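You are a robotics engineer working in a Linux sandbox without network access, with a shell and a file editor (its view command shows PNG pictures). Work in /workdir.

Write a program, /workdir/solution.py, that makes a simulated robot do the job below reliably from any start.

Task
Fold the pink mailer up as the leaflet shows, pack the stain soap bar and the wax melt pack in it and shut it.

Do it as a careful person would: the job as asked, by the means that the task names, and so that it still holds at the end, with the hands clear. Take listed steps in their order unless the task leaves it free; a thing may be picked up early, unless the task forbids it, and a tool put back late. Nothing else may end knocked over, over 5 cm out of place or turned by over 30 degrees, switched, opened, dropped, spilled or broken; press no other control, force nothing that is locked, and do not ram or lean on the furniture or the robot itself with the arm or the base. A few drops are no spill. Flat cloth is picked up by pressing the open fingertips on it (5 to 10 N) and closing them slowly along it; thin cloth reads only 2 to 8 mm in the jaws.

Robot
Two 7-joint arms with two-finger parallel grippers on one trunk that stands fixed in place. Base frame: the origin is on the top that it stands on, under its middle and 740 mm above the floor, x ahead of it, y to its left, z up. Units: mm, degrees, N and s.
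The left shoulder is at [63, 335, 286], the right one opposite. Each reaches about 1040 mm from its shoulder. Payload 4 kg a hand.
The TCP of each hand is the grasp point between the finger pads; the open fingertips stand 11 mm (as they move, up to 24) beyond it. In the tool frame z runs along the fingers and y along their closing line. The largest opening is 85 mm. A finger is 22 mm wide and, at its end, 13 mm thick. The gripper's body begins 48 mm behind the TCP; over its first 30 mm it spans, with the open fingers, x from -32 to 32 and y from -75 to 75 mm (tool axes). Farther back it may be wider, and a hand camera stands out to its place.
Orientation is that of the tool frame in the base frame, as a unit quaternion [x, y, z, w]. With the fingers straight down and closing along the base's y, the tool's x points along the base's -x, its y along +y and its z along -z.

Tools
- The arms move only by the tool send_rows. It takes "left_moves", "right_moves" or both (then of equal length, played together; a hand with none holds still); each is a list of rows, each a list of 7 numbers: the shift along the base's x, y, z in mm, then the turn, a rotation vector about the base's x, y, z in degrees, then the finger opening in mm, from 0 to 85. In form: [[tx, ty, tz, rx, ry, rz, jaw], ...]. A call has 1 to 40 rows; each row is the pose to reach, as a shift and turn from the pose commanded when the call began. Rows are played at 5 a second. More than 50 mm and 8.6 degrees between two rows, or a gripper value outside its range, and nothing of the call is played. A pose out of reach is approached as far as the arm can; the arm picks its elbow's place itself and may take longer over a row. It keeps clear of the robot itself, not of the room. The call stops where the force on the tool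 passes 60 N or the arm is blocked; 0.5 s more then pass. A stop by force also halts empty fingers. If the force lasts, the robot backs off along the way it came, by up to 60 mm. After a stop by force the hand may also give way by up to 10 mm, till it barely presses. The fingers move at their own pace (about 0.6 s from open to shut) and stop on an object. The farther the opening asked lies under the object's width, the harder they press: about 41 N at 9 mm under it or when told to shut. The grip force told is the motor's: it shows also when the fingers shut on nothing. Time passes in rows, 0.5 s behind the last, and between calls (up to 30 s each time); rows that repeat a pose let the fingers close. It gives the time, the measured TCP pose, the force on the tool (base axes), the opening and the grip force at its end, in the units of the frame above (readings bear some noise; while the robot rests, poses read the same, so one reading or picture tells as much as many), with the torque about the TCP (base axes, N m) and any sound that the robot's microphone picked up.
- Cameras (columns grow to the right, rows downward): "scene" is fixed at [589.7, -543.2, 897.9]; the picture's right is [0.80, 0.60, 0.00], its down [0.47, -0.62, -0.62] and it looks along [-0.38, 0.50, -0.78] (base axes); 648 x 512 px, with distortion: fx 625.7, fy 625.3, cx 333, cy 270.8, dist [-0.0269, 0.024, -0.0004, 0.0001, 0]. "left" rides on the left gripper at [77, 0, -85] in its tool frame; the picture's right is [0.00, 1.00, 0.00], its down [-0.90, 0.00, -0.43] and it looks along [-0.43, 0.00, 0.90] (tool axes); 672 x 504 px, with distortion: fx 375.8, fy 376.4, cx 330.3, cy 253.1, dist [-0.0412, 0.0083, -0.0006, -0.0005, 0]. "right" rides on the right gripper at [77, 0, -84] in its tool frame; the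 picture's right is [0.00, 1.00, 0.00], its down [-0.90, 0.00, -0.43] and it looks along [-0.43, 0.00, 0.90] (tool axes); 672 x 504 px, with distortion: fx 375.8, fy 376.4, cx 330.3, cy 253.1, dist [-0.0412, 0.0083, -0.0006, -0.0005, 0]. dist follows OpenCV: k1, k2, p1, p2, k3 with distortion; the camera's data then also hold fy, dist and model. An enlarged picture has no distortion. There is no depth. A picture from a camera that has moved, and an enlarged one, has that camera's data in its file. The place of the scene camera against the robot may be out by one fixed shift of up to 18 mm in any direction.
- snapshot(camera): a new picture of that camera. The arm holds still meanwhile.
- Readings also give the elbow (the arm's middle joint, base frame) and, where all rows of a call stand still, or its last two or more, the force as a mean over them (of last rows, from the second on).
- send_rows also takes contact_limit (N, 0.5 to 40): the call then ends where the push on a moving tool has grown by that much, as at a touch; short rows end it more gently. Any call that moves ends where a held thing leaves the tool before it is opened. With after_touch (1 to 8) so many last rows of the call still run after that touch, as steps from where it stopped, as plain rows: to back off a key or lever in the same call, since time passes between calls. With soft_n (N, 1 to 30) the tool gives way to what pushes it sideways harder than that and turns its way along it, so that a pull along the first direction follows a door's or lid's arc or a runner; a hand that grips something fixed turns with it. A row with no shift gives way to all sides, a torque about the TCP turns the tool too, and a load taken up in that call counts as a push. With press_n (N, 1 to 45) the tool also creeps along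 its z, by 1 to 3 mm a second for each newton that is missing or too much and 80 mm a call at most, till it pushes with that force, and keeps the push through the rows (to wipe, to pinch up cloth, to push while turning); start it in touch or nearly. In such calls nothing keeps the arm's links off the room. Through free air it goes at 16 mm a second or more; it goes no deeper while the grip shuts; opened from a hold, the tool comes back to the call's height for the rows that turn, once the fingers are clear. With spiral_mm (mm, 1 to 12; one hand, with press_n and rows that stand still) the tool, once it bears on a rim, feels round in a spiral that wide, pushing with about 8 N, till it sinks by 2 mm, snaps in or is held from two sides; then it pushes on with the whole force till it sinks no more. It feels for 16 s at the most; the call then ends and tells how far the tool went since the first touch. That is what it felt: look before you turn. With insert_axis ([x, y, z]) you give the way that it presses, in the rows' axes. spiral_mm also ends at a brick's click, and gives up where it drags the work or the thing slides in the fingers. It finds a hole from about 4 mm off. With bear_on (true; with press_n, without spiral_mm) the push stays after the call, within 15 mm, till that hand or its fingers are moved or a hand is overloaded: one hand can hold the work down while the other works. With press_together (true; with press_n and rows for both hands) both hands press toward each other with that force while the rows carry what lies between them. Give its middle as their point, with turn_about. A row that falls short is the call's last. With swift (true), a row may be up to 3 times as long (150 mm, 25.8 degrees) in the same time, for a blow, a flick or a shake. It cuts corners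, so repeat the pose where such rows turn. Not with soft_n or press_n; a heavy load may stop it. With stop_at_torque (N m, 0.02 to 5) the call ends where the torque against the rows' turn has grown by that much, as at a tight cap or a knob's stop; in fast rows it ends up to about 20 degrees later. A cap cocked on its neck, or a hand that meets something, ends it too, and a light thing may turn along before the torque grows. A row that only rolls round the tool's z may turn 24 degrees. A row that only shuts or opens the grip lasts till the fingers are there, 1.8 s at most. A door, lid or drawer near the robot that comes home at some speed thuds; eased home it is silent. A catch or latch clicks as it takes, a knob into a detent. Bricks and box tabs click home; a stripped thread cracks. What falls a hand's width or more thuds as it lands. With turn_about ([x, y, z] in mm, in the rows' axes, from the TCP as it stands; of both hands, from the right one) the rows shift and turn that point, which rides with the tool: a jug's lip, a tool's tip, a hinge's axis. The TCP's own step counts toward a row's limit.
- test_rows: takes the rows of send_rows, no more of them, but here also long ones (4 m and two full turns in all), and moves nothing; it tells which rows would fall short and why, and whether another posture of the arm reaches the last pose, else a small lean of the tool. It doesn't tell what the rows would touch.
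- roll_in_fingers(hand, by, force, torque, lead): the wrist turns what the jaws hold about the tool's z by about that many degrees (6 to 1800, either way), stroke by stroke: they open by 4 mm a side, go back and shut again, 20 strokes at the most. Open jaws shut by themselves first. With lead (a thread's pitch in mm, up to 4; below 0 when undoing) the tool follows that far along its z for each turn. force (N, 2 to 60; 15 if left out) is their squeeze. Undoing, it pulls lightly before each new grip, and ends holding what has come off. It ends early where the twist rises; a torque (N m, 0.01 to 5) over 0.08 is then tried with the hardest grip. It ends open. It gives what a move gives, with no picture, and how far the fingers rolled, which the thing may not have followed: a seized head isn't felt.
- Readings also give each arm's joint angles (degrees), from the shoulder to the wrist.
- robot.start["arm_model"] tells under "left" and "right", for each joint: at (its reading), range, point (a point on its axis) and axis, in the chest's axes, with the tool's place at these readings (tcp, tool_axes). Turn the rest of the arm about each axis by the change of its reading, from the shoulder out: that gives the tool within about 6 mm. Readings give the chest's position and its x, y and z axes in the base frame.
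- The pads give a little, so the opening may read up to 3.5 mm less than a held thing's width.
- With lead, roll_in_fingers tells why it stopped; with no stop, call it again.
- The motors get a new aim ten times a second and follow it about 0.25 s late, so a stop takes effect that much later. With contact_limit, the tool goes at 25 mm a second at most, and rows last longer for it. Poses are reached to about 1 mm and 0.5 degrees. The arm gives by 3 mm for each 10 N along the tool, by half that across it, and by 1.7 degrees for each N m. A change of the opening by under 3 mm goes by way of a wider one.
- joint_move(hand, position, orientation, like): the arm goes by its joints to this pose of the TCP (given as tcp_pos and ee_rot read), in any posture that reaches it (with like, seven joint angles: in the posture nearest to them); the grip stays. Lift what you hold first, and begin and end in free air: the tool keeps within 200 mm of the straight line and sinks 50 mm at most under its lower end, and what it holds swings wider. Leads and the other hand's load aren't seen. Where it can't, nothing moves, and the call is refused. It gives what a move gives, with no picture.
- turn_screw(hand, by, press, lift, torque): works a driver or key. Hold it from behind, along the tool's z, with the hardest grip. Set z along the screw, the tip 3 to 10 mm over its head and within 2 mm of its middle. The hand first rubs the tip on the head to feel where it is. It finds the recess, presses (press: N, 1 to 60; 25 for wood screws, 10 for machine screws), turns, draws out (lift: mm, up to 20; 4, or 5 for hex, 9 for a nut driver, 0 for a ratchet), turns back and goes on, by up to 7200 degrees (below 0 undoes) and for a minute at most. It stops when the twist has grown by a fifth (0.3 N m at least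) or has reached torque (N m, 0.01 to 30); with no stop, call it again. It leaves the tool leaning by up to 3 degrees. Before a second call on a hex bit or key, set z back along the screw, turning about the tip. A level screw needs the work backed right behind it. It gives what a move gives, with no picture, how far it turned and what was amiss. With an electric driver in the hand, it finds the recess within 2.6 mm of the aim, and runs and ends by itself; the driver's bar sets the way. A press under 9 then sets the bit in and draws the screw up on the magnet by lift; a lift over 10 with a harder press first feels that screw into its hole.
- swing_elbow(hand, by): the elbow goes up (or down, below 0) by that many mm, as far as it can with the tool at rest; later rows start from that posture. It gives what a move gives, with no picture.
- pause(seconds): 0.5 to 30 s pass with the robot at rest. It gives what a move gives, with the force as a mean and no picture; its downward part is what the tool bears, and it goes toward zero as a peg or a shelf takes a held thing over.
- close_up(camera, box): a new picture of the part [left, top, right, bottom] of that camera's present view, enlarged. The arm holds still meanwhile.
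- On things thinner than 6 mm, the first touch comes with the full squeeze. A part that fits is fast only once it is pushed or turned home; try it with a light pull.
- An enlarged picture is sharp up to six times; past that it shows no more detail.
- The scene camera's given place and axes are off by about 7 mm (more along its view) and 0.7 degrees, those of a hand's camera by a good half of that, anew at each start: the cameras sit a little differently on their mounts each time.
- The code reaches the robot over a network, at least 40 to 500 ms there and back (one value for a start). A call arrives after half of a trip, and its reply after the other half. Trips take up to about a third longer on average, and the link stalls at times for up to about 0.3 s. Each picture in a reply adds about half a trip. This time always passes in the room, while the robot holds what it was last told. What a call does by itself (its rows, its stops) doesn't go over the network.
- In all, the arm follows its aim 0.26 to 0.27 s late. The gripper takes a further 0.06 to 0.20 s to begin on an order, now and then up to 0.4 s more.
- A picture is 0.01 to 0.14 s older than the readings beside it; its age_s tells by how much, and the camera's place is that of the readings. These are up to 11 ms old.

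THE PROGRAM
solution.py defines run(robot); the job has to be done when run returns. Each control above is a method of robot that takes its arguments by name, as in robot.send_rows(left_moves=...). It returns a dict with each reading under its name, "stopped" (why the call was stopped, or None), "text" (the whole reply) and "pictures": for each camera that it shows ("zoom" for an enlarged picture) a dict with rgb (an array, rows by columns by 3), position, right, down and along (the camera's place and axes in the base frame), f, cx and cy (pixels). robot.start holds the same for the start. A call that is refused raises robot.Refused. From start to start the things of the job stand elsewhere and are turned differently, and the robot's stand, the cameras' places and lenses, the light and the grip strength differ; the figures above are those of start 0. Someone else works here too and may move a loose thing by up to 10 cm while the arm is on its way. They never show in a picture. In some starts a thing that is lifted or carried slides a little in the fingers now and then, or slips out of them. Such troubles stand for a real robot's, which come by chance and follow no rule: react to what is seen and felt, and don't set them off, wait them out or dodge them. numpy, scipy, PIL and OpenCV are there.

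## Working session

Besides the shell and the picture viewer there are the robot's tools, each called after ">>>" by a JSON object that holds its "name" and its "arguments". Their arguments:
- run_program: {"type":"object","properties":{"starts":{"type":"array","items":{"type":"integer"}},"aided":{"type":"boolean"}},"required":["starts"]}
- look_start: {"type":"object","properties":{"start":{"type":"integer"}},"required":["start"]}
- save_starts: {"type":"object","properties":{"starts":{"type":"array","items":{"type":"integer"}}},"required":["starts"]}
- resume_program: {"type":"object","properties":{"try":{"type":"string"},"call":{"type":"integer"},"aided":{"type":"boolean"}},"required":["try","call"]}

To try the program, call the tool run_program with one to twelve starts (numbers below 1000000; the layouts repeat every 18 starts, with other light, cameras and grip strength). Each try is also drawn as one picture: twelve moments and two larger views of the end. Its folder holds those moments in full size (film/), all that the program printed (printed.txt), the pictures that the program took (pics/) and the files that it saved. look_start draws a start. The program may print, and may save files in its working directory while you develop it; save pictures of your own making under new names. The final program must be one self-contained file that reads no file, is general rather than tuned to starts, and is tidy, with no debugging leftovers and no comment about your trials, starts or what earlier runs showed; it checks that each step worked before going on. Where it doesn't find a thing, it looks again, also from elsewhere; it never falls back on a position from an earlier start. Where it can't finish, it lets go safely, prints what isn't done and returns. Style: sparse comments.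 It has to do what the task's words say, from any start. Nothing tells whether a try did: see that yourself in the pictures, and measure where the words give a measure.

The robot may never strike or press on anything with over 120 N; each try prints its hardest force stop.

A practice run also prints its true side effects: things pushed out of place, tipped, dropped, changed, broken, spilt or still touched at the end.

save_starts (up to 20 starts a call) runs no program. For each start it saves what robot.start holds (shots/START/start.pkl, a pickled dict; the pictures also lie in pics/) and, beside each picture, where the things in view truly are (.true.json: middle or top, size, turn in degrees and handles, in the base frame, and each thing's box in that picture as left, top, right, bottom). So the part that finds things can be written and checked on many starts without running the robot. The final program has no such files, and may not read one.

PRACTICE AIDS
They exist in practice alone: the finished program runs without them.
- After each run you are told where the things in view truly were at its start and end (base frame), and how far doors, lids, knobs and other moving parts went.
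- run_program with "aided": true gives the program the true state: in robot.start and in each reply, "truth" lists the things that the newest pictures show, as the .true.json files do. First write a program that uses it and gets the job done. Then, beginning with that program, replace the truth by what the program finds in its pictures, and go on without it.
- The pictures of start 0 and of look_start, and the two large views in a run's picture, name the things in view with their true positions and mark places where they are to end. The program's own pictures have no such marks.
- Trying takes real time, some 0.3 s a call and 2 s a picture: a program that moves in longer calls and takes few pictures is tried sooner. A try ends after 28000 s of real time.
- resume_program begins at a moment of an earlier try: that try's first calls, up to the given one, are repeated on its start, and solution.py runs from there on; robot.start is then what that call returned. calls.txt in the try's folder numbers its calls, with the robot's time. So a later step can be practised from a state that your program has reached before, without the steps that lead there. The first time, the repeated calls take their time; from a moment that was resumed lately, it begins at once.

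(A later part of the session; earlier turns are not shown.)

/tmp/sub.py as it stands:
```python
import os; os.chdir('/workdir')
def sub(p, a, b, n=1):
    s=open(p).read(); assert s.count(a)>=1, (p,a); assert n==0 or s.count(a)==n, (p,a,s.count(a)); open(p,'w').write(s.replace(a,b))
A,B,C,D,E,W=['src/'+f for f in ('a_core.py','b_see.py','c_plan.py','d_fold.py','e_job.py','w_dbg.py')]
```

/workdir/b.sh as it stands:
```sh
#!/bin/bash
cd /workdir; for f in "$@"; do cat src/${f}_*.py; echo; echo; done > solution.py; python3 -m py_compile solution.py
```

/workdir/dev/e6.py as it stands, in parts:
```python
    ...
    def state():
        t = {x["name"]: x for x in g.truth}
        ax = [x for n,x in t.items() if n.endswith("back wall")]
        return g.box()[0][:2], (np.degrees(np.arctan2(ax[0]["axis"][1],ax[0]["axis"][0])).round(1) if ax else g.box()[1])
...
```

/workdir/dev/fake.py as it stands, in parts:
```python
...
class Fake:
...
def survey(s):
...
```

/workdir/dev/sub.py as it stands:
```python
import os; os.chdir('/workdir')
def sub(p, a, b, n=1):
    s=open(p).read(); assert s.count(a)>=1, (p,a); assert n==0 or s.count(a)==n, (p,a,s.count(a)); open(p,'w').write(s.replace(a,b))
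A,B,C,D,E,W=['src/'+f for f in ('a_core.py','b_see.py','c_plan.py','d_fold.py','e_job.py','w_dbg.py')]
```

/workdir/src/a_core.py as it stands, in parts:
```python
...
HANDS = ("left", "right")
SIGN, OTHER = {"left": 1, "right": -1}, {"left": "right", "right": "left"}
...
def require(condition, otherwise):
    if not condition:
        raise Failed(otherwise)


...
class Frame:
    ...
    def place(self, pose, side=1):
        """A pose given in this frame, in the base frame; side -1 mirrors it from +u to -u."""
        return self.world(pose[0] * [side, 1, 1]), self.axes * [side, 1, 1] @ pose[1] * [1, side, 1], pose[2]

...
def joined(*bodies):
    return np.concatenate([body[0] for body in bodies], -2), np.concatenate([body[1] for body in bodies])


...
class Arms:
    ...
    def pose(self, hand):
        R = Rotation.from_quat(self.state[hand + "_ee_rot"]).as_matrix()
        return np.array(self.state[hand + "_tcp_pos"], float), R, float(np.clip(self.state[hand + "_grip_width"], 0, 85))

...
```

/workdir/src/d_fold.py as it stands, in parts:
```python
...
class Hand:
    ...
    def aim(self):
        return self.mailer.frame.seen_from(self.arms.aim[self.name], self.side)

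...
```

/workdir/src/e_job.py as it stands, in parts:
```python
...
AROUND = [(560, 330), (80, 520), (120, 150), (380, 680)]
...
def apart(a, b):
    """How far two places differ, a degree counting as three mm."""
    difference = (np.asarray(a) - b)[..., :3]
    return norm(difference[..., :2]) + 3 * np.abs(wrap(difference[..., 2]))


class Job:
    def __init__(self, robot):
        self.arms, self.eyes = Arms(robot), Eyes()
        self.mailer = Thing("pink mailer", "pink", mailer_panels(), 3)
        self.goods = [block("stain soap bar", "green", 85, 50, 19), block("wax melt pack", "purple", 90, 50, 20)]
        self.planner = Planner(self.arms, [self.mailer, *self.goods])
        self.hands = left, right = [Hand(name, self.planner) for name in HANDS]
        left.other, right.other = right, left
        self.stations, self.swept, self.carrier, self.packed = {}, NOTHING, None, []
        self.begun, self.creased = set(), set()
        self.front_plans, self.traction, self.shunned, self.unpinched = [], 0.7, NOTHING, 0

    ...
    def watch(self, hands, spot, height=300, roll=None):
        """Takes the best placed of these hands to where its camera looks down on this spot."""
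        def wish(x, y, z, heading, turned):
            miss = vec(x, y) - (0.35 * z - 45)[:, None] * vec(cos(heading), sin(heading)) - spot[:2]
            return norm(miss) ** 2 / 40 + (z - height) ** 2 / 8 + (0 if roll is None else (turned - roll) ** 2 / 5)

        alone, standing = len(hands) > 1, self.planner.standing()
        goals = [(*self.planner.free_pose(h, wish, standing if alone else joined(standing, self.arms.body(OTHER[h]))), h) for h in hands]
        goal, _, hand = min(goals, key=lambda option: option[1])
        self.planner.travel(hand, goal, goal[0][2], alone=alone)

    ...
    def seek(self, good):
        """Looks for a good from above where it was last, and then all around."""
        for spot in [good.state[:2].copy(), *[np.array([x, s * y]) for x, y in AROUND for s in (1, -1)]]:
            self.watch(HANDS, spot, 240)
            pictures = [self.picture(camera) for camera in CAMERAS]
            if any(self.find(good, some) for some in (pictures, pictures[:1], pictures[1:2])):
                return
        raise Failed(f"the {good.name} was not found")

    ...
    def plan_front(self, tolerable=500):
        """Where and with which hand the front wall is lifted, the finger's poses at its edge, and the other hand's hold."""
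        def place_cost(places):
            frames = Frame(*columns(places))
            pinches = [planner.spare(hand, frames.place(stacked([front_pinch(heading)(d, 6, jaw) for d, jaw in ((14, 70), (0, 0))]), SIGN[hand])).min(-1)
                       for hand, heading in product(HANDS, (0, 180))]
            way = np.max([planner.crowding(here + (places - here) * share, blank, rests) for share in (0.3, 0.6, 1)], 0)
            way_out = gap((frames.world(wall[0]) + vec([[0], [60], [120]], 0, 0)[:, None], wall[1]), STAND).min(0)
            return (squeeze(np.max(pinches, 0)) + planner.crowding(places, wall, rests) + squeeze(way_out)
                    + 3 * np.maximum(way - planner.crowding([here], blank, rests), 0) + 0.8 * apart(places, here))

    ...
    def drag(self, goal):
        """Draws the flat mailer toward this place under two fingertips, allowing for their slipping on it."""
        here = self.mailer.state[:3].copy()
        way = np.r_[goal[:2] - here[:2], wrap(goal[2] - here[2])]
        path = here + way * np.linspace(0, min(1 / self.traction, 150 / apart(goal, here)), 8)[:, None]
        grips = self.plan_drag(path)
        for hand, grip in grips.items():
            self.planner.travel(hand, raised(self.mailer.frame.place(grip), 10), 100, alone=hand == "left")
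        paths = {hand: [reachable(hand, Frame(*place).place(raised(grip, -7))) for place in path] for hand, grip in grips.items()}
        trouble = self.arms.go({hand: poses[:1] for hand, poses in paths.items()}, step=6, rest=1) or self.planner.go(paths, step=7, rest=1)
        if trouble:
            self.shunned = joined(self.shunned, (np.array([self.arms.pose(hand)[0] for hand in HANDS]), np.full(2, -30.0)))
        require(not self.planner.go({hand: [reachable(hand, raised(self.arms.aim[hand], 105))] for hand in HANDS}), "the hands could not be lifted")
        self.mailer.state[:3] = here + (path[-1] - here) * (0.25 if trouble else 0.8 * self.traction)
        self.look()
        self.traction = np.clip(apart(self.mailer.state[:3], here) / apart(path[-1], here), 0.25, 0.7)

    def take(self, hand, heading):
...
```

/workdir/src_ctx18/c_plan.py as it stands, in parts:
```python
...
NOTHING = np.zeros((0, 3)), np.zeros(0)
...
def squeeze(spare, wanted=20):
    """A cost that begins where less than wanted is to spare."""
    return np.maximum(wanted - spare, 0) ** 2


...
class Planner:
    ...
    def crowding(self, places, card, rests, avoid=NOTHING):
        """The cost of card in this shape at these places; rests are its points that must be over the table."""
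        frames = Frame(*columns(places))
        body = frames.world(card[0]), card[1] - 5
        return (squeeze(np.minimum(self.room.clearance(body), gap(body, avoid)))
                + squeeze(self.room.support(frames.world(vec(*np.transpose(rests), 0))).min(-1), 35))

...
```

```bash
cd /workdir; cat > /tmp/e3.py <<'EOF'
exec(open('/workdir/dev/sub.py').read())
sub(E, '''        """Looks for a good from above where it was last, and then all around."""
        for spot in [good.state[:2].copy(), *[np.array([x, s * y]) for x, y in AROUND for s in (1, -1)]]:
            self.watch(HANDS, spot, 240)
''', '''        """Looks for a good from three sides where it was last, and then all around."""
        views = [(good.state[:2].copy(), roll) for roll in (None, 100, -100)]
        for spot, roll in views + [(np.array([x, s * y]), None) for x, y in AROUND for s in (1, -1)]:
            with suppress(Failed):
                self.watch(HANDS, spot, 240, roll)
''')
sub(E, '''        goal, _, hand = min(goals, key=lambda option: option[1])
''', '''        goal, _, hand = min(goals, key=lambda option: option[1] + squeeze(SIGN[option[2]] * option[0][0][1], -80) / 20)
''')
sub(E, '''self.front_plans, self.traction, self.shunned, self.unpinched = [], 0.7, NOTHING, 0''',
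 '''self.front_plans, self.stalled, self.traction, self.shunned, self.unpinched = [], [], 0.7, NOTHING, 0''')
sub(E, '''            return (squeeze(np.max(pinches, 0)) + planner.crowding(places, wall, rests) + squeeze(way_out)
''', '''            tried = sum(squeeze(apart(places, goal), 45) for goal in self.stalled) * (apart(places, here) > 1)
            return (squeeze(np.max(pinches, 0)) + planner.crowding(places, wall, rests) + squeeze(way_out) + tried / 4
''')
sub(E, '''        if trouble:
            self.shunned = joined(self.shunned, (np.array([self.arms.pose(hand)[0] for hand in HANDS]), np.full(2, -30.0)))
        require(''', '''        pressed = np.array([self.arms.pose(hand)[0] for hand in HANDS]), np.full(2, -30.0)
        require(''')
sub(E, '''        self.traction = np.clip(apart(self.mailer.state[:3], here) / apart(path[-1], here), 0.25, 0.7)
''', '''        share = apart(self.mailer.state[:3], here) / apart(path[-1], here)
        self.traction = np.clip(share, 0.25, 0.7)
        if trouble or share < 0.06:
            self.shunned = joined(self.shunned, pressed)
        if share < 0.06:
            self.stalled.append(goal)
''')
EOF
python3 /tmp/e3.py; ./b.sh a b c d e w; cat > /tmp/t_stall.py <<'EOF'
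EOF
sed -n 1,200p dev/fake.py | cut -c1-200 | head -120
```

```text
"""Dry run: a robot that follows its rows exactly, with the looks stubbed. usage: fake.py LAYOUT [room.pkl]"""
import sys, os, pickle, json, glob, copy
n = int(sys.argv[1]); os.makedirs(f'/tmp/fake/{n}', exist_ok=True); os.chdir(f'/tmp/fake/{n}')
__name__ = '__main__'
exec(open('/workdir/solution.py').read())
class Fake:
    class Refused(Exception): pass
    def __init__(s, n):
        s.start = pickle.load(open(f'/workdir/shots/{n}/start.pkl', 'rb')); s.T = {}
        for f in glob.glob(f'/workdir/shots/{n}/pics/*.true.json'):
            d = json.load(open(f)); s.T.update({t['name']: t for t in (d if isinstance(d, list) else d.get('things', d))})
        s.s = dict(s.start); s.n = 0
    def reply(s):
        s.s['stopped'] = None; s.s['text'] = 'heard: click'; return copy.copy(s.s)
    def send_rows(s, **kw):
        s.n += 1; P = {}; EL = {h: [s.s[h + '_elbow']] * 40 for h in HANDS}
        for h in HANDS:
            rows = kw.get(h + '_moves'); p, R, j = J.arms.aim[h]
            if not rows: P[h] = [(p, R, j)] * 40; continue
            assert len(rows) <= 40
            a = np.array([[0] * 7] + rows); assert (np.linalg.norm(np.diff(a[:, :3], axis=0), axis=1) <= 50).all(); assert 0 <= a[:, 6].min() and a[:, 6].max() <= 85
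            P[h] = [(p + r[:3], turn(r[3:6]) @ R, r[6]) for r in a[1:]]
            p, R, j = P[h][-1]
            s.s[h + '_tcp_pos'], s.s[h + '_ee_rot'], s.s[h + '_grip_width'] = p, Rotation.from_matrix(R).as_quat(), max(j, 3)
            qs = drifted(h, np.array(s.s[h + '_joint angles'], float), P[h]); EL[h] = elbow_at(h, qs); s.s[h + '_joint angles'] = qs[-1]; s.s[h + '_elbow'] = EL[h][-1]
            Q = stacked(P[h]); d = norm(wrist(h, Q)); q7 = posture(h, Q)[:, 6]; c, r = arm_balls(h, Q, EL[h]); cl = J.planner.room.clearance((c[:, :-3], r[:-3])).min()
            if d.min() < 241 or d.max() > 716 or np.abs(q7).max() > 172 or cl < 0: print(f'  {s.n} {h[0]} d {d.min():.0f}..{d.max():.0f} q7 {np.abs(q7).max():.0f} room {cl:.0f}', who())
        m = min(gap(arm_balls('left', a, c), arm_balls('right', b, d)) for a, b, c, d in zip(P['left'], P['right'], EL['left'], EL['right']))
        if m < -3: print(' ', s.n, 'gap', round(m), who())
        s.s['clock'] += 0.5 + 0.2 * max(len(kw.get(h + '_moves') or []) for h in HANDS)
        return s.reply()
    def joint_move(s, hand, **k): s.s[hand + '_joint angles'] = q = posture(hand, J.arms.aim[hand]); s.s[hand + '_elbow'] = elbow_at(hand, q); s.jm += 1; return s.reply()
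    def swing_elbow(s, hand, by): s.sw += 1; s.jm -= 1; return s.joint_move(hand)
    jm = sw = 0
    def pause(s, seconds): return s.reply()
def who(): return [f.name for f in traceback.extract_stack() if f.name not in ('go', 'call', 'send_rows', 'who', 'move', 'logged', 'fold', 'steps', 'run', '<module>', 'handle')][-3:]
class Ten(np.ndarray):
    def __matmul__(s, o): return 10.0
Hand.force = property(lambda s: np.array([0, 0, 10.]).view(Ten)); Hand.carries = lambda s: True
def survey(s):
    global J; J = s
    if len(sys.argv) > 2:
        room = Room.__new__(Room); room.edge, f, states, aim = pickle.load(open(sys.argv[2], 'rb')); room.field = np.minimum(np.float32(f), stand_field())
        new = '/tmp/rooms/' + sys.argv[2].split('/')[-2] + '.clouds'
        if os.path.exists(new): room = Room(*pickle.load(open(new, 'rb')))
        for t, st in zip(s.planner.things, states): t.state = st
        for h in HANDS: s.arms.aim[h] = aim[h]; R.s.update({h + '_tcp_pos': aim[h][0], h + '_ee_rot': Rotation.from_matrix(aim[h][1]).as_quat(), h + '_joint angles': posture(h, aim[h]), h + '_elbow': 
    else:
        for t in s.planner.things: t.state[:3] = *R.T[t.name]['centre'][:2], R.T[t.name]['yaw']
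        k = {1: 1, 17: 1, 7: 7, 6: 6, 11: 14, 14: 14}.get(n)
        if k: room = pickle.load(open(f'/tmp/room{k}.pkl', 'rb'))[0]
        else:
            tb = grid(range(-100, 336 if n in (8, 12) else 376, 6), range(-700, 700, 6), [0]); fl = grid(range(200, 1500, 12), range(-1500, 1500, 12), [-740])
            room = Room([(tb, UP), (fl, np.array([400, 0, 740.]))], joined(*map(s.arms.body, HANDS)), joined(*[t.balls() for t in s.planner.things]))
    s.planner.room = room
def look(s, folds=()): s.mailer.state = s.mailer.per_panel(dict(folds), s.mailer.state)
Job.survey, Job.look, Job.picture, Job.find = survey, look, lambda s, c: None, lambda *a, **k: True
_say = Dbg.say
def say(s, *a):
    _say(s, *a)
    if a[0] in ('PLAN cpu', 'LETGO', 'FAILED', 'CRASH'): print(*a)
Dbg.say = say
_park = Job.park
def park(s, g): a = g.state[:3].round(); _park(s, g); print('  park', g.colour, a, g.state[:3].round())
Job.park = park
_pc = Job.plan_carry
_slide = Planner.slide
def slide(s, *a): p, c = _slide(s, *a); SL.append(round(c)); return p, c
def pc(s, *a):
    global SL; SL = []; r = _pc(s, *a)
    if min(SL) > 250: print('  carry', np.round(a[1]), r[1].name, r[2], SL)
    return r
Planner.slide, Job.plan_carry = slide, pc
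R = Fake(n); print('==== layout', n); run(R); print('  joint moves', R.jm, 'swings', R.sw)
```

```bash
cd /workdir; export OMP_NUM_THREADS=1 OPENBLAS_NUM_THREADS=1; cat > /tmp/t1.py <<'EOF'
import sys
src = open('/workdir/dev/fake.py').read().split("R = Fake(n)")[0]
sys.argv = ['x', '1', '/workdir/runs/095_start163/room.pkl']
exec(src)
R = Fake(n); job = Job(R); job.survey()
g = job.goods[0]
w0 = job.watch
def watch(hands, spot, height, roll=None):
    try: w0(hands, spot, height, roll)
    except Failed as e: print('  failed', e); raise
    out = []
    for h in HANDS:
        p, Rm, _ = job.arms.aim[h]; c = p + Rm @ [77, 0, -85]
        d = (np.array([150, -495, 19]) - c) @ Rm
        x, y, z = d[1], d @ [-0.9, 0, -0.43], d @ [-0.43, 0, 0.9]
        out.append((h[0], p.round().tolist(), round(330 + 376 * x / z), round(253 + 376 * y / z)))
    print(spot.round(), roll, out)
job.watch = watch; job.find = lambda *a, **k: False
try: job.seek(g)
except Failed as e: print(e)
EOF
cat > /tmp/t2.py <<'EOF'
import sys
src = open('/workdir/dev/fake.py').read().split("R = Fake(n)")[0]
sys.argv = ['x', '17', '/workdir/runs/095_start161/room.pkl']
exec(src)
R = Fake(n); job = Job(R); job.survey()
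job.mailer.state[:3] = 64, -110, 306; job.traction = 0.25
def look(folds=()): job.mailer.state[:3] = 64, -110, 306
job.look = look
pd = job.plan_drag
def plan_drag(path):
    g = pd(path); print('   spots', {h[0]: (v[0] + v[1][:, 2] * 24)[:2].round().tolist() for h, v in g.items()}); return g
job.plan_drag = plan_drag
for tol in (270, 310, 350, 390, 430):
    t = time.time(); place = job.plan_front(tol)[0]; print(tol, place.round(), round(time.time() - t), flush=True)
    if apart(place, job.mailer.state[:3]) > 1: job.drag(place)
EOF
(timeout 200 python3 /tmp/t1.py > /tmp/o1.txt 2>&1 &) ; timeout 200 python3 /tmp/t2.py > /tmp/o2.txt 2>&1; cat /tmp/o1.txt /tmp/o2.txt | cut -c1-200
```

```text
[ 219. -491.] None [('l', [298.0, 62.0, 367.0], 955, -451), ('r', [320.0, -593.0, 262.0], 379, 343)]
[ 219. -491.] 100 [('l', [298.0, 62.0, 367.0], 955, -451), ('r', [337.0, -562.0, 249.0], 128, 249)]
[ 219. -491.] -100 [('l', [298.0, 62.0, 367.0], 955, -451), ('r', [289.0, -610.0, 249.0], 551, 129)]
[560 330] None [('l', [466.0, 286.0, 260.0], 19289, 44268), ('r', [289.0, -610.0, 249.0], 551, 129)]
[ 560 -330] None [('l', [466.0, 286.0, 260.0], 19289, 44268), ('r', [460.0, -354.0, 262.0], 446, -513)]
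[ 80 520] None [('l', [376.0, 480.0, 252.0], 1362, 278), ('r', [460.0, -354.0, 262.0], 446, -513)]
[  80 -520] None [('l', [376.0, 480.0, 252.0], 1362, 278), ('r', [97.0, -685.0, 252.0], 287, 351)]
[120 150] None [('l', [376.0, 480.0, 252.0], 1362, 278), ('r', [157.0, 139.0, 264.0], 1218, -67)]
[ 120 -150] None [('l', [141.0, -117.0, 264.0], 504, 421), ('r', [360.0, -191.0, 188.0], 749, 334)]
[380 680] None [('l', [415.0, 490.0, 248.0], -2348, 5002), ('r', [360.0, -191.0, 188.0], 749, 334)]
[ 380 -680] None [('l', [415.0, 490.0, 248.0], -2348, 5002), ('r', [401.0, -647.0, 264.0], -2, 177)]
the stain soap bar was not found
270 [183. -13. 364.] 6
   spots {'l': [0.0, -60.0], 'r': [105.0, 190.0]}
310 [155.  -8. 371.] 6
   spots {'l': [0.0, -60.0], 'r': [105.0, 190.0]}
350 [167. 122. 294.] 6
   spots {'l': [-60.0, 240.0], 'r': [105.0, 90.0]}
390 [164. -53. 376.] 7
   spots {'l': [0.0, -60.0], 'r': [105.0, 190.0]}
430 [183. -46. 368.] 7
   spots {'l': [0.0, -60.0], 'r': [105.0, 190.0]}
```

```bash
cd /workdir && ./b.sh a b c d e w && timeout 500 python3 dev/fake.py 0 | tail -3
```

```text
  32 l d 280..321 q7 101 room -49 ['tilt_floor', 'make_way', 'travel']
DONE 288 503 cpu 83
  joint moves 14 swings 6
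```

```bash
cd /workdir && cp -r src src_ctx19 && ./b.sh a b c d e && python3 -m pyflakes solution.py 2>&1 | head; python3 -c "import ast;ast.parse(open('solution.py').read())"; wc solution.py; grep -nE "open\(|pickle|truth|DEBUG|log\(|EXERCISE" solution.py | head; grep -c "#" solution.py; tail -60 solution.py
```

```text
python3.13: No module named pyflakes
  2054  12466 105932 solution.py
22
    def handle(self, step, good):
        for tries_left in (3, 2, 1, 0):
            try:
                return step(good)
            except Failed:
                if not tries_left:
                    raise
                self.let_go()
                self.look()
                self.seek(good)

    def steps(self):
        """Does the job, and names each part before it begins."""
        yield "finding the things"
        self.survey()
        self.plan()
        yield "making room for the mailer"
        for good in self.goods:
            self.handle(self.clear, good)
        yield "raising the front and the back wall"
        self.fold(self.raise_front, {"front": 52}, 16)
        self.fold(self.raise_back, {"back": 55}, 17)
        self.fold(self.square_walls, {"front": 75, "back": 75}, 11)
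        yield "turning the ears in"
        first = self.leader("walls")
        for hand in (first, first.other):
            self.fold(self.turn_ears, {f"{hand.name} {wall} ear": 68 for wall in ("front", "back")}, 22, hand)
        yield "rolling the side walls"
        first = self.leader("sides", self.stations["sides"])
        for step, hand in ((self.first_side, first), (self.second_side, first.other)):
            self.fold(step, {f"{hand.name} outer": 90, "front": 86, "back": 86}, 22, hand)
        self.fold(self.square_front, {}, 0)
        yield "packing the goods"
        for good in self.goods:
            self.handle(self.pack, good)
            self.packed.append(good)
            self.planner.things.remove(good)
        yield "folding the wings and the tuck flap"
        self.fold(self.place_tray, {}, 0, "bend")
        last = self.leader("flap")
        for hand in (last.other, last):
            self.fold(self.bend_wing, {f"{hand.name} wing": 51}, 20, hand)
        self.fold(self.bend_flap, {"flap": 47, "lid": 7}, 20, last)
        yield "shutting the lid"
        self.fold(self.place_tray, {}, 0, "shut")
        self.fold(self.shut, SHUT, 8)


def run(robot):
    job, part = Job(robot), None
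    try:
        for part in job.steps():
            print(part)
        print("The mailer is packed and shut.")
    except Exception as trouble:
        print(f"Not done from {part} on: {trouble}.")
        with suppress(Failed, robot.Refused):
            job.let_go()
```

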